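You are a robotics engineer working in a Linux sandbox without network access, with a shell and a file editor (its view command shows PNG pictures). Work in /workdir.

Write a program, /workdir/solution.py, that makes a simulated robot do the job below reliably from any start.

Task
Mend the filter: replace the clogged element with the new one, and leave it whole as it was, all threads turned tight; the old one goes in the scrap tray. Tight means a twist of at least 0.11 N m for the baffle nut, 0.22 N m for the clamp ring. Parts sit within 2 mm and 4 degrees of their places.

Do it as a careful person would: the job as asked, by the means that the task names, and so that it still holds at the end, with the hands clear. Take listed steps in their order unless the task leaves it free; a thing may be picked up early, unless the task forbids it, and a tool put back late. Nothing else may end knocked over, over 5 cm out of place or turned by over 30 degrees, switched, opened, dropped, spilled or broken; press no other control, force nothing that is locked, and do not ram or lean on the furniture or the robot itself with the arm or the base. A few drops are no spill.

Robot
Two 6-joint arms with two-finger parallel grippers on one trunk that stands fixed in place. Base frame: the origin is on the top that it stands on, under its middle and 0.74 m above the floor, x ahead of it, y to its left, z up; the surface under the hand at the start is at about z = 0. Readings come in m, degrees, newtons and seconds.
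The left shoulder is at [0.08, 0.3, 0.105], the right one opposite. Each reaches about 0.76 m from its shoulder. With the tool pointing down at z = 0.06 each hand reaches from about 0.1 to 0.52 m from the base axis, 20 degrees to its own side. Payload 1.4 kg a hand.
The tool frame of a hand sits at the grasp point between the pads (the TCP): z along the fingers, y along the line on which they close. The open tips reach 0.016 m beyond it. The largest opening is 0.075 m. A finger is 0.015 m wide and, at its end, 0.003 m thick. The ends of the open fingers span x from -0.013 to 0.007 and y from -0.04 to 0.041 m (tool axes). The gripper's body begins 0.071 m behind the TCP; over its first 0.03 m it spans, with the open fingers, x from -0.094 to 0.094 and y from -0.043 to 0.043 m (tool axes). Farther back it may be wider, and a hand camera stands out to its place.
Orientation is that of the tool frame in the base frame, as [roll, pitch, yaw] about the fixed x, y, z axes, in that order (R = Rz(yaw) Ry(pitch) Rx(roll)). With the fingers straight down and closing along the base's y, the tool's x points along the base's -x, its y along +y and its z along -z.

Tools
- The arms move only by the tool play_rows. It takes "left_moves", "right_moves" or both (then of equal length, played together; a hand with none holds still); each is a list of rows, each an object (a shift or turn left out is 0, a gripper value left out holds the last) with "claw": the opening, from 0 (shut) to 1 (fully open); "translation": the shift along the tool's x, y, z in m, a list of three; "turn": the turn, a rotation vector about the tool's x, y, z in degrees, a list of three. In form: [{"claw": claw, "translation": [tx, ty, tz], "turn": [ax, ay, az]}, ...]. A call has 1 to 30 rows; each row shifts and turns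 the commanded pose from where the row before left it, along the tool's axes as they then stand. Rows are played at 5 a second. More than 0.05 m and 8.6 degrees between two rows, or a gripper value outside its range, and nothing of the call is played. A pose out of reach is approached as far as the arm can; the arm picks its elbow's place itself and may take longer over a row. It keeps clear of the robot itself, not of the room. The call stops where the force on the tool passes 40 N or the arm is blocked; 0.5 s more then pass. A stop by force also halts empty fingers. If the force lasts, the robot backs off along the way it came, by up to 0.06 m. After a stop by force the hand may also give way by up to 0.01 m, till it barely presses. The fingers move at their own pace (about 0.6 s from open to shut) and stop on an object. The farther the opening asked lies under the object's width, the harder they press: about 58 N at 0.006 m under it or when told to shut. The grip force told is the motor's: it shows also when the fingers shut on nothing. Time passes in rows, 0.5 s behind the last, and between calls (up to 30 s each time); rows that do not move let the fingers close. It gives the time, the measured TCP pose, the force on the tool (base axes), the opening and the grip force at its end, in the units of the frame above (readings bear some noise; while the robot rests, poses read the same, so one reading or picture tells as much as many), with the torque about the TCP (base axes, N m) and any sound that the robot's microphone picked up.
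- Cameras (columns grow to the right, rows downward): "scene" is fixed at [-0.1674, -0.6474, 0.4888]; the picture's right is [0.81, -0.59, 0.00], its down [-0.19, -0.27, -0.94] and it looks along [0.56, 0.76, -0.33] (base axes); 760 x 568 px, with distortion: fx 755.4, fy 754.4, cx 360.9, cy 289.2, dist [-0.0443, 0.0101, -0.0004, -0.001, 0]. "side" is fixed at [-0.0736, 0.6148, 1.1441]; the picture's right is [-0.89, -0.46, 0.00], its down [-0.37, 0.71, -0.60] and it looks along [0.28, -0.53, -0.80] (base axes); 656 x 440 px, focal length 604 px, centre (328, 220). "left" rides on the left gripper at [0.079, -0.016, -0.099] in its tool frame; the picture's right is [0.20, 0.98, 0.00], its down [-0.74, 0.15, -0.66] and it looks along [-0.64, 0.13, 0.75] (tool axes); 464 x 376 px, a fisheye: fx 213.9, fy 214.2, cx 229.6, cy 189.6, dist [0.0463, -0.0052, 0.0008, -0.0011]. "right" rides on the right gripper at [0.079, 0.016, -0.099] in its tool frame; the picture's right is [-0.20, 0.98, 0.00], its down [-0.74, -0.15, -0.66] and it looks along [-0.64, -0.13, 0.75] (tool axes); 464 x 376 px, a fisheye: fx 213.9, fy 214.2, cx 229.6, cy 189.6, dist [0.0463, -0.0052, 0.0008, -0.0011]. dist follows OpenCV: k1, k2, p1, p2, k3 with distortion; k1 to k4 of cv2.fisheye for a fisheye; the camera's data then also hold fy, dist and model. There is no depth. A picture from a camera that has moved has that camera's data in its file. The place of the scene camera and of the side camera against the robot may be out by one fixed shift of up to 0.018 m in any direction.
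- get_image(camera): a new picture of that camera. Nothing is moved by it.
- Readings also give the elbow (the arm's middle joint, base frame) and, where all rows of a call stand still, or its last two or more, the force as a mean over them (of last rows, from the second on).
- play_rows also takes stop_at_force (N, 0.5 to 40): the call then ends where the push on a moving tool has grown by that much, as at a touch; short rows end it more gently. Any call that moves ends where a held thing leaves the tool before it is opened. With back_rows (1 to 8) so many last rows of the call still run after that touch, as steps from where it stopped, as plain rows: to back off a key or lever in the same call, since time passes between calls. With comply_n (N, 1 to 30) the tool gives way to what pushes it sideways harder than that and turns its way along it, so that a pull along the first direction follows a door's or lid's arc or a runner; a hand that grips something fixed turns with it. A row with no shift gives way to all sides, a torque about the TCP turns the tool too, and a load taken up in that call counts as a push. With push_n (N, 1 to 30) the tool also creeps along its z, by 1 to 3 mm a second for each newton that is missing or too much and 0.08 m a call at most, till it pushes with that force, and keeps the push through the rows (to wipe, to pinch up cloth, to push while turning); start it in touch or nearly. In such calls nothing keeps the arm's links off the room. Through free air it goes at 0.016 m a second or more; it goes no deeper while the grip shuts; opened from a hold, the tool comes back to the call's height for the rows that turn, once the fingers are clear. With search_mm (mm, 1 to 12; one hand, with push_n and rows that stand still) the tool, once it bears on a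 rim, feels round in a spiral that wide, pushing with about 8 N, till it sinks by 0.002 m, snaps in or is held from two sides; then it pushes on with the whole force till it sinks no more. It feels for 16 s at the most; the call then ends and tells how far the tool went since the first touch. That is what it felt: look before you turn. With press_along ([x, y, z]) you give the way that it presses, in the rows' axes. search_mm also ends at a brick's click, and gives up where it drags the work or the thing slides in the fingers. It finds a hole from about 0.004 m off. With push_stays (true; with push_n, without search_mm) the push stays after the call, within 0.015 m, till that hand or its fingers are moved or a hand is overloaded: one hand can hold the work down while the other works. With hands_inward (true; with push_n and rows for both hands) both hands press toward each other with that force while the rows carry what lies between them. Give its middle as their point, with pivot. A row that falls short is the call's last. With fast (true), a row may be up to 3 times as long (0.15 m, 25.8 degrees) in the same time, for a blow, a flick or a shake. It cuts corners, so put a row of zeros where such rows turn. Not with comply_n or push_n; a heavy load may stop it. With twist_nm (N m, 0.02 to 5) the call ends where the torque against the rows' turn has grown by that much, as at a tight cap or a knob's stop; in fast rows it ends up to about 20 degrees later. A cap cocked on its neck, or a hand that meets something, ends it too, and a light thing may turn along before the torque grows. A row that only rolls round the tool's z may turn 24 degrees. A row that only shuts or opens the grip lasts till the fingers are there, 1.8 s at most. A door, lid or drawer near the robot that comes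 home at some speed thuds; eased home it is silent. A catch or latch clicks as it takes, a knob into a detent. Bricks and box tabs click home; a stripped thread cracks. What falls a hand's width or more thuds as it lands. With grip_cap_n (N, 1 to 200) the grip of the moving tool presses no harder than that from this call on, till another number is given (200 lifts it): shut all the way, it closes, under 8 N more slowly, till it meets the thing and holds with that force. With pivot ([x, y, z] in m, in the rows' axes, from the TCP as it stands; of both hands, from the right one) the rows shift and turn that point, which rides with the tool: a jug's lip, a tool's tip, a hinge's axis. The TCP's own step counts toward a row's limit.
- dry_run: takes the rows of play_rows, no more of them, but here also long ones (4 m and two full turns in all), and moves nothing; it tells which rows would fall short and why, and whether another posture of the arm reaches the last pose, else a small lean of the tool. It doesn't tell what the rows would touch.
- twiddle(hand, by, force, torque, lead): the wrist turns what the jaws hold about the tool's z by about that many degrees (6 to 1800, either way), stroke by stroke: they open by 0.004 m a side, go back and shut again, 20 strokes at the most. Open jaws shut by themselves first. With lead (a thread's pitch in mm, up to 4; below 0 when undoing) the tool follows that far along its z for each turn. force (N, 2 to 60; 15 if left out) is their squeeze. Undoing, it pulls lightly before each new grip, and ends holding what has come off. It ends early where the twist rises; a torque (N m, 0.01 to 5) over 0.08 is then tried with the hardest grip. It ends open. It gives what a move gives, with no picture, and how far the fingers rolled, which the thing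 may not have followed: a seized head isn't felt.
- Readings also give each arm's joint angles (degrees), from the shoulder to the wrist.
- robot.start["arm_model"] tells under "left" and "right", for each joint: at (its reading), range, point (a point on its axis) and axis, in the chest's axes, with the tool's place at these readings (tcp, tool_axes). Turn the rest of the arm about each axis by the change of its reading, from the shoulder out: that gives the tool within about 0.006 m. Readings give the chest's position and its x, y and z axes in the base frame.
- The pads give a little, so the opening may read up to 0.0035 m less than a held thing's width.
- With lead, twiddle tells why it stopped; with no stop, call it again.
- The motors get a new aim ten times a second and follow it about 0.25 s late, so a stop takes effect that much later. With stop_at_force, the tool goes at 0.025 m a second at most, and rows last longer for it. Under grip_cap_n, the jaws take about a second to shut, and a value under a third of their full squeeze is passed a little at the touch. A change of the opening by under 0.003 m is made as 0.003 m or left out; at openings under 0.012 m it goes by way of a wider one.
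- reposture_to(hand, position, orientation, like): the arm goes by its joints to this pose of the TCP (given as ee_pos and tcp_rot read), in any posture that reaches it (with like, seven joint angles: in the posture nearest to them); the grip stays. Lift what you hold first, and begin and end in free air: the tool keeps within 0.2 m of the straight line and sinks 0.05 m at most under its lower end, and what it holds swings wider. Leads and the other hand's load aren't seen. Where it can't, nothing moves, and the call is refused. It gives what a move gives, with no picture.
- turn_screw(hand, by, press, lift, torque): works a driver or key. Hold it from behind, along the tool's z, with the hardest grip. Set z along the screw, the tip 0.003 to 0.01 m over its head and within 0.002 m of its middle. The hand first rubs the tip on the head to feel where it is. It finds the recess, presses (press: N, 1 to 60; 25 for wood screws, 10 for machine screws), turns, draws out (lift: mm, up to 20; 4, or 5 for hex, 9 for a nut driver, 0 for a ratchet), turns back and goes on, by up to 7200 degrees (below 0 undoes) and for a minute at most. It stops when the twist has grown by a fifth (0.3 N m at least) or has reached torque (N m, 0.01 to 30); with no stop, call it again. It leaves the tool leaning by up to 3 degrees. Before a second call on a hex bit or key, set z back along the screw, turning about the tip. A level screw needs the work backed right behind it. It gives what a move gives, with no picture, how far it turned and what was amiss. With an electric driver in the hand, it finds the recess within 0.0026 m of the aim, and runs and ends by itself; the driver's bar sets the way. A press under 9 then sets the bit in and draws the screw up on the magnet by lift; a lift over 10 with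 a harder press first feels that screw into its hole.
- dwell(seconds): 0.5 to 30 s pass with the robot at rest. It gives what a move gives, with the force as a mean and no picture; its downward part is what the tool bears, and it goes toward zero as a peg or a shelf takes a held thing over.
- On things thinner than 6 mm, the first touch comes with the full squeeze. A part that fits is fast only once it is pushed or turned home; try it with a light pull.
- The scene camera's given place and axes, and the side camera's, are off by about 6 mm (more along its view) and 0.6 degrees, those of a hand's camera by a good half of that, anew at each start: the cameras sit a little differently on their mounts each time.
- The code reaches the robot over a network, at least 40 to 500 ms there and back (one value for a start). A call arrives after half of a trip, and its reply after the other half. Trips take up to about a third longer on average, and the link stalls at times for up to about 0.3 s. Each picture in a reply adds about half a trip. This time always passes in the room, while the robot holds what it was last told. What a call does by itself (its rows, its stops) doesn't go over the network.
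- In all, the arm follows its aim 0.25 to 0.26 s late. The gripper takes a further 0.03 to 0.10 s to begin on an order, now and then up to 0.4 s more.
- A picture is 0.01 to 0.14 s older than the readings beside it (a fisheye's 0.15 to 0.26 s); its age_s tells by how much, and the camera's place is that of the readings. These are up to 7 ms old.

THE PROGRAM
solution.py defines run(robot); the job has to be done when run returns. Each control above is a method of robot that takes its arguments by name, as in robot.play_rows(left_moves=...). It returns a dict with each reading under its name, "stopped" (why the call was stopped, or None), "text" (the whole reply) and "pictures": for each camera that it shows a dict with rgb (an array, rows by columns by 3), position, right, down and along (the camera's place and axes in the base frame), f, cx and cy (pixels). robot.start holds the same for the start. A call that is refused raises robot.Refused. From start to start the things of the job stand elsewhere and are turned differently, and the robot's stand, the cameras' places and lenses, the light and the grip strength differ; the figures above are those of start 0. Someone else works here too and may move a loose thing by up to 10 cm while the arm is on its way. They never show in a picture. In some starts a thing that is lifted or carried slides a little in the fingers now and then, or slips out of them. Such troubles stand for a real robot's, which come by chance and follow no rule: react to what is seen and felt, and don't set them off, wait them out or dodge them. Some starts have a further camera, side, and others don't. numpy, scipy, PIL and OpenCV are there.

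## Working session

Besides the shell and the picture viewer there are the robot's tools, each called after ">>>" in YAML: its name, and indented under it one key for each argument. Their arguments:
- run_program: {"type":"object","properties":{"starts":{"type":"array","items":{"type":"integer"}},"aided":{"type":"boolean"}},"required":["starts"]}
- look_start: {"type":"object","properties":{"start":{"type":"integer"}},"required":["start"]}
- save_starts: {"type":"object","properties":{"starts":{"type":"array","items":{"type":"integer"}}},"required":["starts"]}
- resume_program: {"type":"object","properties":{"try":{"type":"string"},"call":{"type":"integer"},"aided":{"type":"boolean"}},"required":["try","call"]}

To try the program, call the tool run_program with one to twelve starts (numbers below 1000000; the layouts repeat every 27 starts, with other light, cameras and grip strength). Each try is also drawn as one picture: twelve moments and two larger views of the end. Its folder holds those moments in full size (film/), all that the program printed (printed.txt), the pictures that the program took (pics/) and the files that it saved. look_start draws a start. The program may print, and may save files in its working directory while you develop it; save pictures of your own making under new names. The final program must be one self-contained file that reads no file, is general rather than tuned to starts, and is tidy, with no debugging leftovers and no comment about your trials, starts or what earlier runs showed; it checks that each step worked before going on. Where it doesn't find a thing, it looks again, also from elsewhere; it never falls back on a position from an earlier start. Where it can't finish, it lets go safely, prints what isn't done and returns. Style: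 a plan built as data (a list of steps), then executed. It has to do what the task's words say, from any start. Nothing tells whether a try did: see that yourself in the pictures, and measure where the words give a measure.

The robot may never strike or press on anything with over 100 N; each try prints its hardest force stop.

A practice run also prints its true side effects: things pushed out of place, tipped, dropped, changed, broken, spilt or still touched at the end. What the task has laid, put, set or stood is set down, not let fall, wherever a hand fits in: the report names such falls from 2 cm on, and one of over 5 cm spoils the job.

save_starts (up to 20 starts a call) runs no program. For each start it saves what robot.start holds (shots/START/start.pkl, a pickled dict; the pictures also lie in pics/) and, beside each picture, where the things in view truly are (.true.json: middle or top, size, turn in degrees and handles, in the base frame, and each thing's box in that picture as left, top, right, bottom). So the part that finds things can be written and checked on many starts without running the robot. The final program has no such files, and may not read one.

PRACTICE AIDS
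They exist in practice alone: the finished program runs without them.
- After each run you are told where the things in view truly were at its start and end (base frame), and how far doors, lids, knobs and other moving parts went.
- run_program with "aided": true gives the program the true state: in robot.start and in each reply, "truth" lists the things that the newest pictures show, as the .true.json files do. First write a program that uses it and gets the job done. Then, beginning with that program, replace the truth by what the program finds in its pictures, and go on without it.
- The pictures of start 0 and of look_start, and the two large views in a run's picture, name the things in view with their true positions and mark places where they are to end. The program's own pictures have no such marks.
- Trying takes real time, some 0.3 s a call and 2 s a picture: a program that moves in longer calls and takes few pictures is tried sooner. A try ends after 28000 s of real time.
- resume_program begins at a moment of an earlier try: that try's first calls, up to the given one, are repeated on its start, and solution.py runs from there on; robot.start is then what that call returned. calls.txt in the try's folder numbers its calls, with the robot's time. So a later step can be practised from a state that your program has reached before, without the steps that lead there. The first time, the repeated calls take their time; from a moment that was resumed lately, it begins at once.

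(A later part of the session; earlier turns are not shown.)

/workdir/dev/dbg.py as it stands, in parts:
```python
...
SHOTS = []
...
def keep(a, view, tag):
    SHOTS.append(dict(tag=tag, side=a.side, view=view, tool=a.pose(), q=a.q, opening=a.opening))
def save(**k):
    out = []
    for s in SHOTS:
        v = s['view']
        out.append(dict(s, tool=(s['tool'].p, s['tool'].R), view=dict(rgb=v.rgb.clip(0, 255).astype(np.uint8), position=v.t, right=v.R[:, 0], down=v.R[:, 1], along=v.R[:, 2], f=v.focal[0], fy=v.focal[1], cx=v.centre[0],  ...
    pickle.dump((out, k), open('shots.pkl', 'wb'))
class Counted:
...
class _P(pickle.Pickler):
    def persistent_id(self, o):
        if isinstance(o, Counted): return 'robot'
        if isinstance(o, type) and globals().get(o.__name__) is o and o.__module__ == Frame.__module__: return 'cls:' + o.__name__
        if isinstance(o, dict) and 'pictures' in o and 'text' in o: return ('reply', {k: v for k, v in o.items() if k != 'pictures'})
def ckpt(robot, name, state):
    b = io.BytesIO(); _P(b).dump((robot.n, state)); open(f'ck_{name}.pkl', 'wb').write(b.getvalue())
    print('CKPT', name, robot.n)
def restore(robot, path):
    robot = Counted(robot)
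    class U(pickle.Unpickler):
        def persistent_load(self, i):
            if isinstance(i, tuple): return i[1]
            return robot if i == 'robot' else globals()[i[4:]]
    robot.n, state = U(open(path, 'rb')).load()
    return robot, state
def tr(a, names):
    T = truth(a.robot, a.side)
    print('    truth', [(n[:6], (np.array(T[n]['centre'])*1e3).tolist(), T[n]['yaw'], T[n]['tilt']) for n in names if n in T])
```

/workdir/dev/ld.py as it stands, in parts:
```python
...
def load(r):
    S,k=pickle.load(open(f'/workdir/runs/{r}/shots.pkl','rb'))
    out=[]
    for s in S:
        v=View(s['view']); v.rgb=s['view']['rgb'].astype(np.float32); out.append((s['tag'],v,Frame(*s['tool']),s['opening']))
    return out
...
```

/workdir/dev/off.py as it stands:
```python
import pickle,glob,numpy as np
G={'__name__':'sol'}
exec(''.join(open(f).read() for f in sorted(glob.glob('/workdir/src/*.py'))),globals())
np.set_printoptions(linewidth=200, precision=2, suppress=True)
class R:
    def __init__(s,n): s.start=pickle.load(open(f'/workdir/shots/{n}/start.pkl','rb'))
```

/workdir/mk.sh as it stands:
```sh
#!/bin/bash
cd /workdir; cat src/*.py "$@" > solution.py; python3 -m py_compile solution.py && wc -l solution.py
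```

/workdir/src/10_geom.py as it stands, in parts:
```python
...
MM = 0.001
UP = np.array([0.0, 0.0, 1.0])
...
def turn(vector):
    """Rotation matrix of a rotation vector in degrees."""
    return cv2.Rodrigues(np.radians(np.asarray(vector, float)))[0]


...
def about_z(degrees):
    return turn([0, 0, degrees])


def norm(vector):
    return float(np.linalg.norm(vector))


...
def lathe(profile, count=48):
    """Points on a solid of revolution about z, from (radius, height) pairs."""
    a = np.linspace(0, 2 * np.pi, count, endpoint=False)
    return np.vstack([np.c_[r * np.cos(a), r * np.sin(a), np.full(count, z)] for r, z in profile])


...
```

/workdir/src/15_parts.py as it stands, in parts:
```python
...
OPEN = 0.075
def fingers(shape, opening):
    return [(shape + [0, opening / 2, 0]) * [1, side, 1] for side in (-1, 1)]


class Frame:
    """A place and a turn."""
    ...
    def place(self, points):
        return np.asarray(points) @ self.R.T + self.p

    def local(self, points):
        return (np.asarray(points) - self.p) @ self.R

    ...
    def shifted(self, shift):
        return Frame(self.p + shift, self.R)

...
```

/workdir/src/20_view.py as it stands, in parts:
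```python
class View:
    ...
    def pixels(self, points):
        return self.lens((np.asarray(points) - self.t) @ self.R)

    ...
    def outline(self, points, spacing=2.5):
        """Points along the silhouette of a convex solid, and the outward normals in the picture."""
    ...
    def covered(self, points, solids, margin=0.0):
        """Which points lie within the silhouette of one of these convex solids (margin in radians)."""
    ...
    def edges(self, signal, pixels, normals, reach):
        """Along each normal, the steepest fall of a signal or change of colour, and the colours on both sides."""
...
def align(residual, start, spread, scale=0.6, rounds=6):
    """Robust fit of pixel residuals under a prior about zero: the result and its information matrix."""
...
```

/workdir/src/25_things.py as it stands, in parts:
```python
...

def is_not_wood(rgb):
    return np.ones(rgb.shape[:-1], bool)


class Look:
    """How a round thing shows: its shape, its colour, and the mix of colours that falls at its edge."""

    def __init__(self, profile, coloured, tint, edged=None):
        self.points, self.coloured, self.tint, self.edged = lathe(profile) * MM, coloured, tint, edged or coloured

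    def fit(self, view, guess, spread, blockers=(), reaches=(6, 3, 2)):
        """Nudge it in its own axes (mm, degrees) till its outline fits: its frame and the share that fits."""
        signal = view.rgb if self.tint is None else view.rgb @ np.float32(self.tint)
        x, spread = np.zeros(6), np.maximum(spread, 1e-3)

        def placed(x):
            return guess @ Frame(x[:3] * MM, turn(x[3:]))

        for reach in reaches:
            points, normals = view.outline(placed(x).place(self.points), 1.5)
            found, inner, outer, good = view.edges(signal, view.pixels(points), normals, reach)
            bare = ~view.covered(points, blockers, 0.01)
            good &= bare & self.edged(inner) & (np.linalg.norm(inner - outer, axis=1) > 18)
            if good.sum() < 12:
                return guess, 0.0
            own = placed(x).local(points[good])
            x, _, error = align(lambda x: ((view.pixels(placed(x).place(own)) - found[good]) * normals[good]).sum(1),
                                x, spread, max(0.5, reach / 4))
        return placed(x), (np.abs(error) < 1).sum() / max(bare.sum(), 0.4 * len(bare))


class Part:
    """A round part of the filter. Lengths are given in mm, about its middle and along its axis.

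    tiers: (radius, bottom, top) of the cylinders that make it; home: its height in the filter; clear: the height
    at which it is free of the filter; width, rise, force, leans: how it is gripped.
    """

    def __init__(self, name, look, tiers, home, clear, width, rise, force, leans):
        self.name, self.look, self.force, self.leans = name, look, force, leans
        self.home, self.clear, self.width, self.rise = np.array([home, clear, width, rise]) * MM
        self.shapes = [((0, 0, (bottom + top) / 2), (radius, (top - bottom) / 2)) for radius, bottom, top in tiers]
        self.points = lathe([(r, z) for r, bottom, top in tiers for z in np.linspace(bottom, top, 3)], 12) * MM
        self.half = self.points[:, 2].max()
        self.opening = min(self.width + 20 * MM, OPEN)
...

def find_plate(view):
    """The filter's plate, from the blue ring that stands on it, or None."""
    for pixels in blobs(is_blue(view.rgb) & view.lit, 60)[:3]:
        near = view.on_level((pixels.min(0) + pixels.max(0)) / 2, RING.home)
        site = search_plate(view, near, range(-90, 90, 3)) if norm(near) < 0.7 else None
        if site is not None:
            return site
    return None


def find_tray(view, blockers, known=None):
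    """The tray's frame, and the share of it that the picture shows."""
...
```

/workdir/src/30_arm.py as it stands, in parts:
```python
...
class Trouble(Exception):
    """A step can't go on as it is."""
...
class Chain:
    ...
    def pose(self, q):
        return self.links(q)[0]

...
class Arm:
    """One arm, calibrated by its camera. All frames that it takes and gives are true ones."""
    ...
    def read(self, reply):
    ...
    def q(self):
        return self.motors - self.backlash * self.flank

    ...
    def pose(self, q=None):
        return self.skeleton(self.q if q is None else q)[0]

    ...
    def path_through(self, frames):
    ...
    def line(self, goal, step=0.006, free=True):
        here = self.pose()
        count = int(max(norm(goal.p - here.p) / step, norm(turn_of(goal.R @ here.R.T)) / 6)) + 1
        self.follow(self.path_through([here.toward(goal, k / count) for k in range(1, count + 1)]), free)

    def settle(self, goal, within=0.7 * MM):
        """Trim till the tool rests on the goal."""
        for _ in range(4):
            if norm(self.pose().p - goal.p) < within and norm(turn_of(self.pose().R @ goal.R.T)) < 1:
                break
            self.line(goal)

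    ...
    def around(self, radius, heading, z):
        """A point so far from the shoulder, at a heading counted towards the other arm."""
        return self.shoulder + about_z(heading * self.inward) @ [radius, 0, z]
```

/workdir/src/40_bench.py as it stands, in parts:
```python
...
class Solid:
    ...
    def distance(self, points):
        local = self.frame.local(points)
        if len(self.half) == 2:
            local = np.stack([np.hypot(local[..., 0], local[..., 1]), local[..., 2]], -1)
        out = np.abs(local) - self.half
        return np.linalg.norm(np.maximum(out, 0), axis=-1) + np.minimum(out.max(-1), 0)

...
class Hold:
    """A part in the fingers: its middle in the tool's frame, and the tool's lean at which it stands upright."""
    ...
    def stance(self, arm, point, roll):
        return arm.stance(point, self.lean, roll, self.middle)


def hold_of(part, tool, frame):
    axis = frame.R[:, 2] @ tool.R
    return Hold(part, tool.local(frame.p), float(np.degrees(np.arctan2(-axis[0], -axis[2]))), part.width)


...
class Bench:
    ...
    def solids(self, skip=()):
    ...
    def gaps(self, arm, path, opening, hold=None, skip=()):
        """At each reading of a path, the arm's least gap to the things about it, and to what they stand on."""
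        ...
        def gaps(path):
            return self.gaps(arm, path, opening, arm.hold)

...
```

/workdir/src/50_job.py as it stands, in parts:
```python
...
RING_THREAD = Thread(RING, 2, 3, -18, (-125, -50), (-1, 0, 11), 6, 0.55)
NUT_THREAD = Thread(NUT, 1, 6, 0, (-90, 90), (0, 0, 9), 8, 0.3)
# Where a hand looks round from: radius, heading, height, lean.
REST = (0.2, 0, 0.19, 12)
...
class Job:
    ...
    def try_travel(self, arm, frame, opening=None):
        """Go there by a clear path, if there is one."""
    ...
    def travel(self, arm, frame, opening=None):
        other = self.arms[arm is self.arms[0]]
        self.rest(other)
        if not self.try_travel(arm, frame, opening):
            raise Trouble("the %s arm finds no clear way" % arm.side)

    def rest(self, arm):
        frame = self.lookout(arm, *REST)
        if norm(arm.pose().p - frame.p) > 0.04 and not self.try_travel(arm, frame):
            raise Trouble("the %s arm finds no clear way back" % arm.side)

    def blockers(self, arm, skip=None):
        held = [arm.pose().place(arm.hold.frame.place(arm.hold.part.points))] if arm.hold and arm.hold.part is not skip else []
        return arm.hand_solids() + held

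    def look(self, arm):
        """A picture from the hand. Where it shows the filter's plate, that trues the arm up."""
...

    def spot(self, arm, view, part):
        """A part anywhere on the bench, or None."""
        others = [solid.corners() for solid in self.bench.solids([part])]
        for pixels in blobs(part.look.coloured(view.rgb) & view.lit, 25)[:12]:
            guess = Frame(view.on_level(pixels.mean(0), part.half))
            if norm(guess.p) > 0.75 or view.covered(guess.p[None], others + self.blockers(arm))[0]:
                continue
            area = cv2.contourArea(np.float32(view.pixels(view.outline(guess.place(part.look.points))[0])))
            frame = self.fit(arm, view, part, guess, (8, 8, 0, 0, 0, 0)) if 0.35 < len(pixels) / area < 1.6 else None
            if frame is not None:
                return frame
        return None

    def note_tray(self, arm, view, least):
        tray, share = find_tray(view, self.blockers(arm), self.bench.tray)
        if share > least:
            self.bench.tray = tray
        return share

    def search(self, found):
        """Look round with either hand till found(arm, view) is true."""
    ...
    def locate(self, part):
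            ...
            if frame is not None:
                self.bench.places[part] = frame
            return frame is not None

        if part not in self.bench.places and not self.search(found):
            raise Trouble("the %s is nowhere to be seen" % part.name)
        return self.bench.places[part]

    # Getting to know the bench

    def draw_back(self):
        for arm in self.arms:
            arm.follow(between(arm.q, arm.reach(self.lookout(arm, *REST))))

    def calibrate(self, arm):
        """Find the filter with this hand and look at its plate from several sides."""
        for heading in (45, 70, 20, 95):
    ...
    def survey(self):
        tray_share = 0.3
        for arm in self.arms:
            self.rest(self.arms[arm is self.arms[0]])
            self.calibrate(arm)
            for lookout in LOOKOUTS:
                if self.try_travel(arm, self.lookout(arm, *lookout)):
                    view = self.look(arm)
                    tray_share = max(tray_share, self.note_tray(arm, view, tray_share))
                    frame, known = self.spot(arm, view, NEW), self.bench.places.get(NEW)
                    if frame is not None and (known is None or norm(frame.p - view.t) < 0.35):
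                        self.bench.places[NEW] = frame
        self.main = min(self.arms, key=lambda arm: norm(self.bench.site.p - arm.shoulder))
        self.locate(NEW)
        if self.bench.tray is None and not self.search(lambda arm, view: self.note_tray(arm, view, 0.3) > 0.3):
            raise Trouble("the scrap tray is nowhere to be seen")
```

```bash
cd /workdir && python3 - <<'EOF'
s=open('src/25_things.py').read()
a=s.index("def is_not_wood"); b=s.index("def find_plate")
s=s[:a]+'''class Look:
    """How a convex round thing shows: its profile, its colour, and the mix of colours that falls at its edge.

    veil is the profile of a clear thing that may stand before it.
    """

    def __init__(self, profile, coloured, tint=None, veil=None):
        self.points, self.coloured, self.tint = lathe(profile) * MM, coloured, tint
        self.veils = [lathe(veil) * MM] if veil else []

    def seek(self, view, frame, reach, blockers):
        """Its outline's points (in its own frame), normals and found pixels, and how many points are in sight."""
        signal = view.rgb if self.tint is None else view.rgb @ np.float32(self.tint)
        points, normals = view.outline(frame.place(self.points), 1.5)
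        found, inner, outer, good = view.edges(signal, view.pixels(points), normals, reach)
        bare = ~view.covered(points, blockers + [frame.place(veil) for veil in self.veils], 0.01)
        good &= bare & (np.linalg.norm(inner - outer, axis=1) > 18) & (self.tint is None or self.coloured(inner))
        return frame.local(points[good]), normals[good], found[good], [max(bare.sum(), 0.4 * len(bare))]


def fit_looks(view, looks, guess, spread, blockers, reaches):
    """Nudge a thing in its own axes (mm, degrees) till its outlines fit: its frame and the share that fits."""
    def placed(x):
        return guess @ Frame(x[:3] * MM, turn(x[3:]))

    x = np.zeros(6)
    for reach in reaches:
        own, normals, found, sought = map(np.concatenate, zip(*(look.seek(view, placed(x), reach, blockers) for look in looks)))
        if len(own) < 12:
            return guess, 0.0
        x, _, error = align(lambda x: ((view.pixels(placed(x).place(own)) - found) * normals).sum(1),
                            x, np.maximum(spread, 1e-3), max(0.5, reach / 4))
    return placed(x), (np.abs(error) < 1).sum() / sought.sum()


def ring_look(middle):
    """The ring with its middle at this height, and the bowl that may stand in it."""
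    return Look([(29.3, middle - 10), (29.3, middle + 8.5), (28, middle + 10)], is_blue, [-1, 0, 1],
                [(22, middle + 8), (22, middle + 70)])


class Part:
    """A round part of the filter. Lengths are given in mm, about its middle and along its axis.

    tiers: (radius, bottom, top) of the cylinders that make it. heights, on the filter: where it is free of all else,
    each place that it has to feel its way past, and its own place. width, rise, force, leans: how it is gripped.
    """

    def __init__(self, name, look, tiers, heights, width, rise, force, leans):
        self.name, self.look, self.force, self.leans = name, look, force, leans
        self.clear, *self.stages, self.home = np.array(heights) * MM
        self.width, self.rise = width * MM, rise * MM
        self.shapes = [((0, 0, (bottom + top) / 2), (radius, (top - bottom) / 2)) for radius, bottom, top in tiers]
        self.points = lathe([(r, z) for r, bottom, top in tiers for z in np.linspace(bottom, top, 3)], 12) * MM
        self.half = self.points[:, 2].max()
        self.opening = min(self.width + 20 * MM, OPEN)


RING = Part("clamp ring", ring_look(0), [(29.3, -10, 10)], (162, 125, 63, 57), 58, 8, 25, (10, 0, 20))
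BOWL = Part("bowl", Look([(5.6, 33), (5.6, 41)], is_brass, None, [(2.8, 41.5), (2.8, 47)]),
            [(29.3, -51, -31), (21.5, -31, 31), (6, 31, 47)], (166, 146, 98, 98), 43, 2, 35, (14, 20, 8, 28))
NUT = Part("baffle nut", Look([(15.5, -7.5), (15.2, 7.5)], is_white),
           [(16, -7.5, 7.5)], (115, 103.5, 97.5), 31, 11, 20, (0, 8))
OLD = Part("clogged element", Look([(14, -18), (14, 18)], is_black, [-1, 0, 0]),
           [(14, -18, 18)], (126, 113, 72, 72), 27.5, 10, 15, (15, 25, 5, 35))
NEW = Part("new element", Look([(14, -18), (14, 18)], is_brass, [1, 0, -1.64]),
           [(14, -18, 18)], (126, 113, 72, 72), 27.5, 10, 15, (15, 25, 5, 35))
RING_HANGING, RING_STANDING = ring_look(-41), ring_look(-37)


'''+s[b:]
open('src/25_things.py','w').write(s)

s=open('src/50_job.py').read()
a=s.index("    def fit(self"); b=s.index("    def spot(self")
s=s[:a]+'''    def fit(self, arm, view, part, guess, spread, reaches=(6, 3, 2), looks=None):
        """A part's frame near a guess, or None."""
        frame, share = fit_looks(view, looks or [part.look], guess, spread, self.blockers(arm, part), reaches)
        return frame if share > 0.45 else None

'''+s[b:]
s=s.replace('''# Where a hand looks''','''

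class Goal:
    """Where a part's middle is to go, from how far above, and the arms and rolls that may bring it there."""

    def __init__(self, point, over, arms, rolls=(0, 30, -30, 60, -60, 90, -90)):
        self.point, self.over, self.arms, self.rolls = point, over, arms, rolls


# Where a hand looks''')
s=s.rstrip('\n')+'''

    # Taking and setting down

    def on_filter(self, frame):
        return norm((frame.p - self.bench.site.p)[:2]) < 0.015

    def landing(self, arm, hold, goal):
        """The roll at which the arm can best set a held part on its goal, or None."""
        best = 3 * MM, None
        for roll in goal.rolls:
            path = [arm.reach(hold.stance(arm, goal.point + rise * UP, roll)) for rise in (0, goal.over)]
            if not any(q is None for q in path):
                things, floors = self.bench.gaps(arm, path, hold.part.opening, skip=[hold.part])
                if min(things.min(), 8 * MM) > best[0] and floors.min() > 0:
                    best = min(things.min(), 8 * MM), roll
        return best[1]

    def grasps(self, part, frame, goal):
        """Ways to take a part from which it can be brought to the goal, as (arm, tool's frame), best first."""
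        ways = []
        for arm in goal.arms:
            stretch = max(0.3, *(norm((point - arm.shoulder)[:2]) for point in (frame.p, goal.point)))
            for rank, lean in enumerate(part.leans):
                tools = [(roll, arm.stance(frame.p + part.rise * UP, lean, roll)) for roll in range(-100, 101, 10)]
                if self.landing(arm, hold_of(part, tools[0][1], frame), goal) is None:
                    continue
                for roll, tool in tools:
                    path = [arm.reach(tool), arm.reach(self.hover(part, frame, tool))]
                    if any(q is None for q in path):
                        continue
                    things, floors = self.bench.gaps(arm, path, part.opening, skip=[part, RING] if part is BOWL else [part])
                    if things.min() > 2 * MM and floors.min() > 0:
                        ways.append((min(things.min() / MM, 25) - 2 * rank - 0.03 * abs(roll) - 60 * stretch, arm, tool))
        return [way[1:] for way in sorted(ways, key=lambda way: -way[0])]

    def hover(self, part, frame, tool):
        return tool.shifted((frame.place(part.points)[:, 2].max() + 0.03 - tool.p[2]) * UP)

    def approach(self, part, frame, goal):
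        for arm, tool in self.grasps(part, frame, goal)[:30]:
            self.rest(self.arms[arm is self.arms[0]])
            if self.try_travel(arm, self.hover(part, frame, tool), part.opening):
                return arm, tool
        raise Trouble("no hand can get at the %s" % part.name)

    def confirm(self, arm, part):
        """Look for a part where it is thought to be, and note where it is. False if it isn't about there."""
        view, known = self.look(arm), self.bench.places[part]
        if self.on_filter(known):
            return True
        looks = [part.look, RING_STANDING] if part is BOWL else None
        seen = self.fit(arm, view, part, known, (8, 8, 0, 0, 0, 0), (10, 5, 3, 2), looks)
        del self.bench.places[part]
        seen = seen or self.spot(arm, view, part)
        if seen is not None:
            self.bench.places[part] = seen
        return seen is not None and norm(seen.p - known.p) < 0.01

    def grip(self, arm, part, force):
        arm.claw(0, force)
        if abs(arm.opening - part.width) > 4 * MM:
            arm.claw(part.opening)
            raise Trouble("the fingers missed the %s" % part.name)

    def take(self, part, goal):
        """Pick a part up, unless it is held already. Returns the arm."""
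        for arm in self.arms:
            if arm.hold and arm.hold.part is part:
                return arm
        for _ in range(5):
            frame = self.locate(part)
            arm, tool = self.approach(part, frame, goal)
            if self.confirm(arm, part):
                arm.line(tool.shifted(self.bench.places[part].p - frame.p))
                if self.confirm(arm, part):
                    break
                arm.line(self.hover(part, frame, tool))
        else:
            raise Trouble("the %s isn't where it was seen" % part.name)
        arm.settle(tool.shifted(self.bench.places[part].p - frame.p), 1.2 * MM)
        self.grip(arm, part, part.force)
        self.lift(arm, part)
        return arm

    def lift(self, arm, part):
        """Take the gripped part over and draw it straight up."""
        frame, tool = self.bench.places.pop(part), arm.pose()
        arm.hold = hold_of(part, tool, frame)
        arm.hold.middle[1], arm.hold.opening = 0, arm.opening
        if part is BOWL:
            self.bench.places.pop(RING, None)
        rise = part.clear - frame.p[2] if self.on_filter(frame) else 0.015
        arm.line(tool.shifted(rise * UP))

    def refit(self, arm):
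        """See how the part now sits in the fingers."""
        view, hold = self.look(arm), arm.hold
        looks = [BOWL.look, RING_HANGING] if hold.part is BOWL else None
        seen = self.fit(arm, view, hold.part, arm.pose() @ hold.frame, (2, 0.5, 2, 0, 2, 0), (8, 4, 2.5, 2), looks)
        if seen is not None:
            arm.hold = hold_of(hold.part, arm.pose(), seen)
            arm.hold.opening = arm.opening
        return view

    def carry(self, arm, goal):
        """Bring the held part over its goal. Returns the roll."""
        roll = self.landing(arm, arm.hold, goal)
        if roll is None:
            raise Trouble("the %s can't be brought to its place" % arm.hold.part.name)
        self.travel(arm, arm.hold.stance(arm, goal.point + goal.over * UP, roll))
        return roll

    def release(self, arm, point):
        part, arm.hold = arm.hold.part, None
        self.bench.places[part] = Frame(point)
        arm.claw(part.opening)

    def set_down(self, arm, goal, roll):
        part = arm.hold.part
        arm.line(arm.hold.stance(arm, goal.point + 0.008 * UP, roll))
        arm.line(arm.hold.stance(arm, goal.point - 0.002 * UP, roll), 0.003, free=False)
        self.release(arm, goal.point)
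        arm.line(self.hover(part, Frame(goal.point), arm.pose()))
        if not self.confirm(arm, part):
            raise Trouble("the %s isn't where it was set down" % part.name)

    def parking(self, part):
        """A free place on the bench, handy for the main arm and near the filter."""
        arm, bench = self.main, self.bench
        points = np.array([arm.around(radius, heading, part.half) for radius in np.arange(0.25, 0.34, 0.02)
                           for heading in range(-60, 100, 4)])
        room = np.min([solid.distance(points) for solid in bench.solids([part]) + bench.floors()], 0)
        for loose in [frame for frame in (bench.tray, bench.places.get(NEW)) if frame and not self.on_filter(frame)]:
            room = np.minimum(room, 0.55 * np.linalg.norm(points - loose.p, axis=1))
        merit = 6 * np.minimum(room, 0.085) - np.linalg.norm(points - bench.site.p, axis=1)
        for k in np.argsort(-merit)[:40]:
            goal = Goal(points[k], 0.045, [arm])
            if self.landing(arm, Hold(part, np.array([0, 0, part.rise]), part.leans[0], 0), goal) is not None:
                return goal
        raise Trouble("there is no room for the %s" % part.name)

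    def set_aside(self, part):
        if part in self.bench.places and not self.on_filter(self.bench.places[part]):
            return
        goal = self.parking(part)
        arm = self.take(part, goal)
        roll = self.carry(arm, goal)
        self.refit(arm)
        self.set_down(arm, goal, roll)

    def scrap(self, part):
        def goal():
            return Goal(self.bench.tray.p + (0.004 + part.half) * UP, 0.045, self.arms)

        arm = self.take(part, goal())
        for _ in range(4):
            aim = goal()
            roll = self.carry(arm, aim)
            if self.note_tray(arm, self.refit(arm), 0.25) <= 0.25:
                self.find_tray()
            elif norm(goal().point - aim.point) < 0.012:
                return self.set_down(arm, aim, roll)
        raise Trouble("the scrap tray isn't where it was seen")

    # Putting parts on the filter

    def feel(self, arm, z, roll):
        """Lower the held part to this height on the filter's axis, circling where it comes to rest above that."""
        hold, axis = arm.hold, self.bench.axis(z - 3 * MM)

        def down():
            return arm.pose().place(hold.middle)[2] < z + 2.2 * MM

        if arm.pose().place(hold.middle)[2] > z + 0.02:
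            arm.line(hold.stance(arm, axis + 0.013 * UP, roll), 0.005, free=False)
        arm.line(hold.stance(arm, axis, roll), 0.003, free=False)
        for radius in (1.2, 2.2, 3.2, 4.2):
            if down():
                return
            circle = [axis + about_z(angle) @ [radius * MM, 0, 0] for angle in range(0, 361, 30)]
            arm.follow(arm.path_through([hold.stance(arm, point, roll) for point in circle + [axis]]), free=False)
        if not down():
            arm.line(hold.stance(arm, self.bench.axis(hold.part.clear), roll))
            raise Trouble("the %s doesn't go down into its place" % hold.part.name)

    def insert(self, part, goal):
        """Bring a part on to the filter's axis and down as far as it goes. Returns the arm and its roll."""
        arm = self.take(part, goal)
        roll = self.carry(arm, goal)
        self.refit(arm)
        arm.settle(arm.hold.stance(arm, self.bench.axis(part.clear), roll))
        for z in part.stages:
            self.feel(arm, z, roll)
        return arm, roll

    def check_height(self, arm, part, z, looks=None):
        seen = self.fit(arm, self.look(arm), part, Frame(self.bench.axis(z)), (0.3, 0.3, 6, 0, 0, 0), (10, 5, 3, 2), looks)
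        if seen is None:
            raise Trouble("the %s isn't seen in its place" % part.name)
        self.bench.places[part] = seen
        if abs(seen.p[2] - z) > 2 * MM:
            raise Trouble("the %s sits %.1f mm off its height" % (part.name, (seen.p[2] - z) / MM))

    def mount(self, part):
        home = self.bench.axis(part.home)
        arm, roll = self.insert(part, Goal(home, part.clear - part.home, [self.main] if part is BOWL else self.arms))
        self.release(arm, home)
        arm.line(arm.pose().shifted(0.02 * UP))
        self.check_height(arm, part, part.home)
        if part is BOWL:
            self.bench.places[RING] = Frame(self.bench.axis(RING_THREAD.loose))

    # Threads

    def height(self, part):
        return self.bench.places[part].p[2]

    def orbit(self, hold, rolls, heights, free=False):
        arm, count = self.main, int(abs(rolls[1] - rolls[0]) / 7) + 2
        marks = np.linspace((rolls[0], heights[0]), (rolls[1], heights[1]), count)[1:]
        arm.follow(arm.path_through([hold.stance(arm, self.bench.axis(z), roll) for roll, z in marks]), free)

    def enter(self, thread, end):
        """Bring the open fingers round a threaded part, at one end (0 or 1) of the strokes. Returns both ends."""
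        arm, z = self.main, self.height(thread.part)
        ends, way_in = sorted(np.array(thread.rolls) * arm.inward), -90 * arm.inward if thread.hold.lean else 0
        self.travel(arm, thread.hold.stance(arm, self.bench.axis(z + 0.012), way_in), thread.part.opening)
        self.look(arm)
        self.orbit(thread.hold, (way_in, ends[end]), (z + 0.012, z), free=True)
        self.look(arm)
        arm.settle(thread.hold.stance(arm, self.bench.axis(z), ends[end]))
        return ends

    def stroke(self, thread, start, end, press=0.0, hold=None):
        before = self.height(thread.part)
        after = np.clip(before + thread.pitch * (end - start) / 360, thread.part.home, thread.loose)
        self.orbit(hold or thread.hold, (start, end), (before - press, after - press))
        self.bench.places[thread.part] = Frame(self.bench.axis(after))

    def swing_back(self, thread, start, end):
        self.main.claw(thread.part.opening)
        self.orbit(thread.hold, (start, end), [self.height(thread.part)] * 2, free=True)

    def comes_off(self, thread, roll, hold=None):
        """Pull lightly on the gripped part; it is lowered again if its thread holds it."""
        arm, hold, z = self.main, hold or thread.hold, self.height(thread.part)
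        before = arm.pose().p[2]
        arm.line(hold.stance(arm, self.bench.axis(z + 0.01), roll), free=False)
        off = arm.pose().p[2] - before > 5.5 * MM
        arm.line(hold.stance(arm, self.bench.axis(z), roll), free=False)
        return off

    def undo(self, thread):
        arm, part = self.main, thread.part
        low, high = self.enter(thread, 0)
        for count in range(int(540 * thread.turns / (high - low))):
            self.grip(arm, part, 40 if count == 0 or self.height(part) >= thread.loose else 25)
            self.stroke(thread, low, high)
            if self.height(part) > thread.loose - thread.pitch / 4 and self.comes_off(thread, high):
                self.bench.places[part] = Frame(self.bench.axis(thread.loose))
                return self.lift(arm, part) if part is NUT else arm.claw(part.opening)
            self.swing_back(thread, high, low)
        raise Trouble("the %s doesn't come off its thread" % part.name)

    def start_nut(self):
        thread = NUT_THREAD
        goal = Goal(self.bench.axis(thread.loose), NUT.clear - thread.loose, [self.main], (90, 75, 60))
        arm, roll = self.insert(NUT, goal)
        hold, arm.hold = arm.hold, None
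        self.bench.places[NUT] = Frame(goal.point)
        self.stroke(thread, roll, -90, 3 * MM, hold)
        off = self.comes_off(thread, -90, hold)
        arm.claw(NUT.opening)
        if off:
            self.bench.places[NUT] = Frame(goal.point)
            raise Trouble("the baffle nut doesn't catch its thread")

    def start_ring(self):
        thread = RING_THREAD
        low, high = self.enter(thread, 1)
        for count in range(10):
            self.grip(self.main, RING, 12)
            self.stroke(thread, high, low, 2 * MM)
            if count and not self.comes_off(thread, low):
                return self.main.claw(RING.opening)
            if count:
                self.bench.places[RING] = Frame(self.bench.axis(thread.loose))
            self.swing_back(thread, low, high)
        raise Trouble("the clamp ring doesn't catch its thread")

    def tighten(self, thread):
        """Run a part down with a grip that slips before harm is done, then turn it on in steps till the twist is up."""
        arm, part = self.main, thread.part
        low, high = self.enter(thread, 1)
        while (left := (self.height(part) - part.home) / thread.pitch * 360 - 40) > 15:
            end = max(low, high - left)
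            self.grip(arm, part, 6)
            self.stroke(thread, high, end)
            self.swing_back(thread, end, high)
        idle = 0.25
        for _ in range(int(540 / (high - low))):
            self.grip(arm, part, 28)
            for roll in np.arange(high, low + thread.step - 1, -thread.step):
                self.stroke(thread, roll, roll - thread.step)
                twist = arm.reply[arm.side + "_torque"][2]
                if twist > max(idle, 0.05) + thread.twist:
                    arm.claw(part.opening)
                    arm.line(arm.pose().shifted(0.012 * UP))
                    return self.check_height(arm, part, part.home)
                idle = min(idle, twist)
            self.swing_back(thread, roll - thread.step, high)
        raise Trouble("the %s doesn't come tight" % part.name)

    # Trouble and the end

    def recover(self):
        for arm in self.arms:
            if not arm.hold and arm.opening < OPEN - 5 * MM:
                arm.claw(OPEN if arm.opening > 0.05 else arm.opening + 0.02)

    def withdraw(self):
        for arm in self.arms:
            self.rest(arm)


'''
s=s.replace('''        if self.bench.tray is None and not self.search(lambda arm, view: self.note_tray(arm, view, 0.3) > 0.3):
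            raise Trouble("the scrap tray is nowhere to be seen")
''','''        if self.bench.tray is None:
            self.find_tray()
''').replace('''    # Getting to know''','''    def find_tray(self):
        if not self.search(lambda arm, view: self.note_tray(arm, view, 0.3) > 0.3):
            raise Trouble("the scrap tray is nowhere to be seen")

    # Getting to know''')
open('src/50_job.py','w').write(s)
EOF
cat > src/60_plan.py <<'EOF'
PLAN = [
    ("draw the hands back", Job.draw_back),
    ("find the filter, the scrap tray and the new element", Job.survey),
    ("undo the clamp ring", Job.undo, RING_THREAD),
    ("set the bowl and the ring aside", Job.set_aside, BOWL),
    ("undo the baffle nut", Job.undo, NUT_THREAD),
    ("set the baffle nut aside", Job.set_aside, NUT),
    ("put the clogged element in the scrap tray", Job.scrap, OLD),
    ("put the new element on the stem", Job.mount, NEW),
    ("start the baffle nut on its thread", Job.start_nut),
    ("tighten the baffle nut", Job.tighten, NUT_THREAD),
    ("put the bowl and the ring back", Job.mount, BOWL),
    ("start the clamp ring on its thread", Job.start_ring),
    ("tighten the clamp ring", Job.tighten, RING_THREAD),
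    ("take the hands clear", Job.withdraw),
]
ATTEMPTS = 4


def perform(job, words, action, *things):
    """Carry out one step, going on from what is then found if it meets trouble."""
    for attempt in range(ATTEMPTS):
        try:
            if attempt:
                job.recover()
            action(job, *things)
            return True
        except Trouble as trouble:
            print("Trying to %s: %s." % (words, trouble))
    return False


def run(robot):
    job = Job(robot)
    for number, step in enumerate(PLAN):
        if not perform(job, *step):
            print("Not done: %s." % "; ".join(words for words, *_ in PLAN[number:]))
            return
    print("The filter is mended.")


EOF
python3 - <<'EOF'
s=open('/workdir/dev/dbg.py').read()
s=s.replace("""        if isinstance(o, dict) and 'pictures'""","""        if isinstance(o, (Part, Thread)): return 'cls:' + [k for k, v in globals().items() if v is o][0]
        if isinstance(o, dict) and 'pictures'""")
s=s[:s.index("def tr(a")]
open('/workdir/dev/dbg.py','w').write(s)
EOF
cat > dev/main.py <<'EOF'
import time, traceback
TRUTH = {}
NAMES = {RING: 'clamp ring', BOWL: 'filter bowl', NUT: 'baffle nut', OLD: 'clogged element', NEW: 'new element'}
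def _image(self, **kw):
    self.n += 1
    r = self._r.get_image(**kw); TRUTH.clear(); TRUTH.update({t['name']: t for t in r.get('truth', [])}); return r
Counted.get_image = _image
def true_of(job, part):
    t = TRUTH.get(NAMES[part])
    if t is None or getattr(job, 'F', None) is None: return None
    return job.bench.site.place(np.array(t['centre']) - job.F), t['tilt'], t['yaw']
def brief(x):
    if isinstance(x, (Part,)): return x.name
    if isinstance(x, Thread): return x.part.name
    if isinstance(x, Arm): return x.side
    if isinstance(x, Frame): return str((x.p * 1e3).round(1))
    if isinstance(x, Goal): return 'goal' + str((x.point * 1e3).round(0))
    if isinstance(x, (float, np.floating)): return '%.4g' % x
    if isinstance(x, tuple): return '(' + ' '.join(brief(y) for y in x) + ')'
    if isinstance(x, (View, Hold, list)): return '.'
    return str(x)
def traced(name, after=None):
    f = getattr(Job, name)
    def g(job, *a, **k):
        r = f(job, *a, **k)
        extra = after(job, r, *a) if after else ''
        if extra is not None: print(f'  [{job.arms[0].robot.n}]', name, *map(brief, a), '->', brief(r), extra)
        return r
    setattr(Job, name, g)
_look = Job.look
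def _keeping(job, arm):
    n = len(arm.fixes); v = _look(job, arm)
    keep(arm, v, f'{arm.robot.n}:' + sys._getframe(1).f_code.co_name + '<' + sys._getframe(2).f_code.co_name)
    SHOTS[-1].update(truth={NAMES[p]: true_of(job, p) for p in NAMES} if job.bench.site else {}, fixed=len(arm.fixes) > n,
                     hold=arm.hold and (arm.hold.part.name, arm.hold.middle.copy(), arm.hold.lean))
    return v
Job.look = _keeping
def _fit(job, r, arm, view, part, *a):
    t = true_of(job, part)
    return '' if t is None else f'err {(r.p - t[0]) * 1e3 if r else None} tilt {t[1]} share {SHARE[0]:.2f}' + ('' if SHOTS[-1]['fixed'] else ' nofix')
SHARE = [0]
_fl = fit_looks
def fit_looks(*a):
    r = _fl(*a); SHARE[0] = r[1]; return r
def _fitshort(job, arm, view, part, guess, *a, **k):
    r = _jobfit(job, arm, view, part, guess, *a, **k)
    print(f'  [{arm.robot.n}] fit<{sys._getframe(1).f_code.co_name} {arm.side[0]} {part.name} moved', None if r is None else ((r.p - guess.p) * 1e3).round(1), _fit(job, r, arm, view, part) or f'share {SHARE[0]:.2f}')
    return r
_jobfit = Job.fit; Job.fit = _fitshort
def _held(job, r, arm, *a):
    h = arm.hold; t = true_of(job, h.part)
    return f'hold {(h.middle * 1e3).round(1)} lean {h.lean:.1f}' + ('' if t is None else f' true {(arm.pose().local(t[0]) * 1e3).round(1)} tilt {t[1]}')
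traced('refit', _held)
traced('approach', lambda job, r, *a: f'lean {hold_of(a[0], r[1], a[1]).lean:.0f} q {r[0].q.round(0)}')
traced('carry'); traced('parking'); traced('comes_off'); traced('note_tray', lambda job, r, *a: brief(job.bench.tray) if r > .2 else None)
traced('feel', lambda job, r, arm, z, roll: f'at {(job.bench.site.local(arm.pose().place(arm.hold.middle)) * 1e3).round(1)}')
traced('stroke', lambda job, r, th, a, b, *k: f"tq {job.main.reply[job.main.side + '_torque'][2]}" if abs(a - b) < 9 else None)
def run(robot):
    first = 0
    if RESUME:
        robot, (job, first) = restore(robot, '/workdir/runs/' + RESUME)
    else:
        robot = Counted(robot); job = Job(robot)
        T = {t['name']: t for t in robot.start.get('truth', [])}
        job.F = np.array(T['clamp ring']['centre']) * [1, 1, 0] if 'clamp ring' in T else None
    try:
        for number in range(first, min(LAST, len(PLAN))):
            step = PLAN[number]
            ckpt(robot, str(number), (job, number))
            print(f'STEP {number} [{robot.n}] t={max(a.reply["time_s"] for a in job.arms)} cpu={time.process_time():.0f}', step[0])
            if not perform(job, *step):
                print('NOT DONE', step[0]); break
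        else: print('DONE', robot.n)
    except Exception: traceback.print_exc(file=sys.stdout)
    save(site=job.bench.site and (job.bench.site.p, job.bench.site.R))
RESUME, LAST = None, 99
EOF
sed -i "s/    print('CKPT', name, robot.n)//" dev/dbg.py
./mk.sh dev/dbg.py dev/main.py
cat > dev/dryplan.py <<'EOF'
# kinematic stand-in for the robot: checks that the planner finds its ways on every layout
exec(open('/workdir/dev/off.py').read())
import json,sys,time
def truth(n):
    T={}
    for f in glob.glob(f'/workdir/shots/{n}/pics/*.true.json'):
        d=json.load(open(f))
        for t in (d if isinstance(d,list) else d.get('things',d)): T[t['name']]=t
    return T
def follow(s,path,free=True):
    s.motors=path[-1].copy(); s.flank=np.zeros(6); LOG.append(len(path))
def claw(s,o,force=40): s.opening=o if o else s.want
Arm.follow=follow; Arm.may_follow=lambda s,p:True; Arm.claw=claw; Arm.note_fingers=lambda s,v:None
Job.look=lambda s,a:None; Job.confirm=lambda s,a,p:True; Job.refit=lambda s,a:None; Job.note_tray=lambda s,*a:1; Job.check_height=lambda s,*a:None
def grip(s,arm,part,force): arm.opening=part.width
Job.grip=grip
_co=Job.comes_off
def co(s,*a): _co(s,*a); return sys._getframe(1).f_code.co_name=='undo'
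Job.comes_off=co
_ap=Job.approach
def ap(s,part,frame,goal):
    arm,tool=_ap(s,part,frame,goal); q=arm.reach(tool)
    print(f' {part.name[:4]}:{arm.side[0]} l{hold_of(part,tool,frame).lean:.0f} r{-q[5]:.0f} g{s.bench.gaps(arm,[q],part.opening,skip=[part,RING])[0][0]*1e3:.0f}',end='')
    return arm,tool
Job.approach=ap
for n in map(int,sys.argv[1:]):
    LOG=[]; t0=time.time(); T=truth(n); job=Job(R(n)); b=job.bench
    b.site=Frame(np.array(T['clamp ring']['centre'])*[1,1,0]); b.tray=Frame(np.array(T['scrap tray']['centre'])*[1,1,0],about_z(T['scrap tray']['yaw']))
    for p in (RING,BOWL,NUT,OLD): b.places[p]=Frame(b.axis(p.home))
    b.places[NEW]=Frame(T['new element']['centre']); job.main=min(job.arms,key=lambda a:norm(b.site.p-a.shoulder))
    for a in job.arms: a.reply={a.side+'_torque':[0,0,1]}
    job.draw_back(); print(n,end='')
    for words,action,*things in PLAN[2:]:
        try: action(job,*things)
        except Trouble as t: print('\n   FAIL',words,t,end=''); break
        if action is Job.set_aside: print(' @',(b.places[things[0]].p[:2]*1e3).round().astype(int),end='')
    print(' rows',sum(LOG),'cpu %.0f'%(time.time()-t0))
EOF
(python3 dev/dryplan.py 0 1 2 3 4 5 6 7 8 9 10 11 12 13 > /tmp/a.txt 2>&1 &  python3 dev/dryplan.py 14 15 16 17 18 19 20 21 22 23 24 25 26 > /tmp/b.txt 2>&1; wait); cat /tmp/a.txt /tmp/b.txt
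```

```text
1578 solution.py
0 bowl:r l14 r0 g16 @ [137 -62] @ [ 308 -335] clog:l l15 r-0 g8 new :r l25 r0 g27 baff:r l-0 r0 g66 bowl:r l14 r0 g41 rows 2425 cpu 8
1 bowl:l l14 r0 g16 @ [137  62] @ [370 187] clog:l l15 r0 g8 new :l l15 r0 g28 baff:l l-0 r54 g25 bowl:l l14 r0 g49 rows 2437 cpu 8
2 bowl:l l14 r-0 g16 @ [383 231] @ [340 125] clog:l l15 r-0 g8 new :l l15 r-0 g48 baff:l l-0 r-9 g26 bowl:l l14 r-0 g35
   FAIL start the clamp ring on its thread a pose is out of the left arm's reach rows 2095 cpu 7
3
   FAIL undo the clamp ring a pose is out of the right arm's reach rows 348 cpu 0
4 bowl:l l14 r-0 g16 @ [137  62] @ [ 94 -28] clog:l l15 r-0 g8 new :l l15 r-29 g30 baff:l l-0 r-9 g26 bowl:l l14 r-0 g41 rows 2392 cpu 8
5 bowl:r l14 r0 g16 @ [137 -62] @ [94 28]
   FAIL put the clogged element in the scrap tray no hand can get at the clogged element rows 1101 cpu 3
6 bowl:r l14 r0 g16 @ [103 -54] @ [ 300 -231] clog:l l15 r0 g8 new :r l15 r49 g30 baff:r l-0 r-17 g26 bowl:r l14 r0 g30 rows 2409 cpu 8
7 bowl:l l14 r-0 g16 @ [137  62] @ [377 209] clog:l l15 r-0 g8 new :l l25 r-40 g31 baff:l l-0 r63 g26 bowl:l l14 r-0 g50 rows 2440 cpu 8
8 bowl:r l14 r-0 g16 @ [ 295 -215] @ [ 86 -51] clog:r l15 r-0 g8
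   FAIL put the clogged element in the scrap tray the right arm finds no clear way rows 1145 cpu 4
9 bowl:l l14 r0 g16 @ [288 198] @ [ 94 -28] clog:l l15 r0 g8 new :l l15 r19 g25 baff:l l-0 r-9 g26 bowl:l l14 r-19 g25 rows 2407 cpu 7
10 bowl:l l14 r0 g16 @ [ 94 -28]
   FAIL set the baffle nut aside the baffle nut can't be brought to its place rows 1073 cpu 2
11 bowl:r l14 r-0 g16 @ [130 -19] @ [ 377 -209] clog:l l25 r-10 g8 new :r l15 r29 g29 baff:r l-0 r63 g26 bowl:r l14 r-0 g54 rows 2401 cpu 7
12 bowl:r l14 r0 g16 @ [137 -62] @ [ 383 -231] clog:r l25 r0 g8 new :r l15 r-29 g28 baff:r l-0 r73 g26 bowl:r l14 r0 g50 rows 2393 cpu 7
13 bowl:r l14 r-0 g16 @ [281 -55] @ [ 272 -167] clog:l l15 r-0 g8 new :r l35 r46 g29 baff:r l8 r46 g20 bowl:r l14 r19 g27 rows 2429 cpu 7
14 bowl:r l14 r-0 g16 @ [263 -40] @ [ 310 -300] clog:l l15 r-0 g8 new :r l15 r-10 g28 baff:r l-0 r-26 g26 bowl:r l14 r-0 g28 rows 2454 cpu 8
15 bowl:l l14 r0 g16 @ [137  62] @ [ 94 -28] clog:l l15 r0 g8 new :r l15 r-19 g36
   FAIL start the baffle nut on its thread no hand can get at the baffle nut rows 1280 cpu 5
16 bowl:l l14 r-0 g16 @ [140 -20] @ [370 187] clog:l l15 r-0 g8 new :l l15 r-19 g33 baff:l l-0 r54 g25 bowl:l l14 r-0 g55 rows 2428 cpu 8
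17
   FAIL undo the clamp ring a pose is out of the right arm's reach rows 348 cpu 0
18 bowl:r l14 r-0 g16 @ [137 -62] @ [ 377 -209] clog:r l15 r-0 g8
   FAIL put the clogged element in the scrap tray the right arm finds no clear way rows 1134 cpu 4
19
   FAIL undo the clamp ring a pose is out of the right arm's reach rows 348 cpu 0
20 bowl:r l14 r0 g16 @ [103 -54] @ [313 -88]
   FAIL put the clogged element in the scrap tray no hand can get at the clogged element rows 1093 cpu 3
21
   FAIL undo the clamp ring a pose is out of the right arm's reach rows 348 cpu 0
22 bowl:l l14 r0 g16 @ [137  62] @ [370 187] clog:l l15 r0 g8 new :r l15 r-0 g53
   FAIL start the baffle nut on its thread no hand can get at the baffle nut rows 1287 cpu 5
23 bowl:r l14 r0 g16 @ [94 28] @ [ 308 -265] clog:l l15 r-0 g8 new :r l15 r0 g33 baff:r l-0 r0 g26 bowl:r l14 r0 g29 rows 2415 cpu 7
24 bowl:l l14 r0 g16 @ [135  -1] @ [389 277] clog:l l15 r0 g8 new :r l25 r-10 g30
   FAIL start the baffle nut on its thread no hand can get at the baffle nut rows 1275 cpu 6
25
   FAIL undo the clamp ring a pose is out of the right arm's reach rows 348 cpu 0
26 bowl:l l14 r0 g16 @ [137  62] @ [383 231] clog:l l15 r0 g8 new :r l15 r-29 g26
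   FAIL start the baffle nut on its thread no hand can get at the baffle nut rows 1276 cpu 5
```

```bash
cd /workdir && python3 - <<'EOF'
exec(open('/workdir/dev/off.py').read())
job=Job(R(3)); a=job.arms[0]; b=job.bench
for F in ([.26,0,0],[.21,0,0],[.16,-.1,0]):
    b.site=Frame(F)
    for p in (RING,BOWL,NUT,OLD): b.places[p]=Frame(b.axis(p.home))
    print(F)
    for z in (.057,.073):
        out=[]
        for roll in (-150,-140,-130,-120,-110,-100,-90,-80,-70,-60,-50,-40,-30,0,50,70,90,110,125):
            q=a.reach(RING_THREAD.hold.stance(a,b.axis(z),roll),None,-20)
            out.append(f'{roll}:{q[3]:.0f}/{q[5]:.0f}/{b.gaps(a,[q],.075,skip=[RING])[0][0]*1e3:.0f}')
        print(z,' '.join(out))
    for z in (.0975,.1135):
        out=[]
        for roll in (-110,-90,-60,-30,0,30,60,90,110):
            q=a.reach(NUT_THREAD.hold.stance(a,b.axis(z),roll),None,-20)
            out.append(f'{roll}:{q[3]:.0f}/{q[5]:.0f}/{b.gaps(a,[q],.05,skip=[NUT,RING,BOWL,OLD])[0][0]*1e3:.0f}')
        print(z,' '.join(out))
EOF
```

```text
[0.26, 0, 0]Traceback (most recent call last):
  File "<stdin>", line 11, in <module>
TypeError: 'NoneType' object is not subscriptable
```

```bash
cd /workdir && python3 - <<'EOF'
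exec(open('/workdir/dev/off.py').read())
job=Job(R(3)); a=job.arms[0]; b=job.bench
for F in ([.26,0,0],[.21,0,0],[.16,-.1,0]):
    b.site=Frame(F)
    for p in (RING,BOWL,NUT,OLD): b.places[p]=Frame(b.axis(p.home))
    print(F)
    for z in (.057,.073):
        out=[]
        for roll in (-150,-140,-130,-120,-110,-100,-90,-80,-70,-60,-50,-40,-30,0,50,70,90,110,125):
            q=a.reach(RING_THREAD.hold.stance(a,b.axis(z),roll),None,-40)
            if q is not None: out.append(f'{roll}:{q[3]:.0f}/{q[5]:.0f}/{b.gaps(a,[q],.075,skip=[RING])[0][0]*1e3:.0f}')
        print(z,' '.join(out))
    for z in (.0975,.1135):
        out=[]
        for roll in (-110,-90,-60,-30,0,30,60,90,110):
            q=a.reach(NUT_THREAD.hold.stance(a,b.axis(z),roll),None,-40)
            if q is not None: out.append(f'{roll}:{q[3]:.0f}/{q[5]:.0f}/{b.gaps(a,[q],.05,skip=[NUT,RING,BOWL,OLD])[0][0]*1e3:.0f}')
        print(z,' '.join(out))
EOF
```

```text
[0.26, 0, 0]
0.057 -150:42/142/-2 -140:45/129/-2 -130:49/117/-2 -120:54/106/-2 -110:58/95/-2 -100:63/84/-2 -90:68/74/-2 -80:73/65/-2 -70:77/56/-2 -60:82/47/-2 -50:86/39/-2 -40:90/31/-2 -30:93/23/-2 0:98/-0/-2 50:86/-39/-2 70:77/-56/-2 90:68/-74/-2 110:58/-95/-2 125:51/-112/-2
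0.073 -150:46/142/8 -140:49/129/8 -130:53/117/8 -120:57/106/8 -110:62/95/8 -100:66/84/8 -90:71/74/8 -80:76/65/8 -70:81/56/8 -60:85/47/8 -50:89/39/8 -40:93/31/8 -30:97/23/8 0:102/-0/8 50:89/-39/8 70:81/-56/8 90:71/-74/8 110:62/-95/8 125:55/-112/8
0.0975 -110:74/103/21 -90:75/83/21 -60:77/54/21 -30:79/27/21 0:79/-0/21 30:79/-27/21 60:77/-54/21 90:75/-83/21 110:74/-103/21
0.1135 -110:77/103/22 -90:78/83/22 -60:80/54/22 -30:82/27/22 0:83/-0/22 30:82/-27/22 60:80/-54/22 90:78/-83/22 110:77/-103/22
[0.21, 0, 0]
0.057 -150:43/141/-2 -140:46/128/-2 -130:49/116/-2 -120:53/105/-2 -110:57/94/-2 -100:62/83/-2 -90:66/73/-2 -80:70/64/-2 -70:75/55/-2 -60:78/46/-2 -50:82/38/-2 -40:85/30/-2 -30:88/22/-2 0:91/-0/-2 50:82/-38/-2 70:75/-55/-2 90:66/-73/-2 110:57/-94/-2 125:51/-110/-2
0.073 -150:47/141/8 -140:49/128/8 -130:53/116/8 -120:57/105/8 -110:61/94/8 -100:65/83/8 -90:69/73/8 -80:74/64/8 -70:78/55/8 -60:82/46/8 -50:85/38/8 -40:89/30/8 -30:91/22/8 0:95/-0/8 50:85/-38/8 70:78/-55/8 90:69/-73/8 110:61/-94/8 125:55/-110/8
0.0975 -110:72/103/21 -90:73/83/21 -60:74/54/21 -30:76/27/21 0:76/-0/21 30:76/-27/21 60:74/-54/21 90:73/-83/21 110:72/-103/21
0.1135 -110:76/103/22 -90:77/83/22 -60:78/54/22 -30:79/27/22 0:80/-0/22 30:79/-27/22 60:78/-54/22 90:77/-83/22 110:76/-103/22
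[0.16, -0.1, 0]
0.057 -150:53/133/-2 -140:54/119/-2 -130:56/106/-2 -120:58/95/-2 -110:60/85/-2 -100:62/75/-2 -90:64/66/-2 -80:67/57/-2 -70:69/49/-2 -60:71/42/-2 -50:73/34/-2 -40:74/27/-2 -30:76/20/-2 0:77/-0/-2 50:73/-34/-2 70:69/-49/-2 90:64/-66/-2 110:60/-85/-2 125:57/-101/-2
0.073 -150:57/133/8 -140:58/119/8 -130:60/106/8 -120:62/95/8 -110:64/85/8 -100:66/75/8 -90:68/66/8 -80:70/57/8 -70:72/49/8 -60:74/42/8 -50:76/34/8 -40:78/27/8 -30:79/20/8 0:81/-0/8 50:76/-34/8 70:72/-49/8 90:68/-66/8 110:64/-85/8 125:61/-101/8
0.0975 -110:73/99/21 -90:72/79/21 -60:71/51/21 -30:71/25/21 0:71/-0/21 30:71/-25/21 60:71/-51/21 90:72/-79/21 110:73/-99/21
0.1135 -110:76/99/22 -90:76/79/22 -60:75/51/22 -30:75/25/22 0:75/-0/22 30:75/-25/22 60:75/-51/22 90:76/-79/22 110:76/-99/22
```

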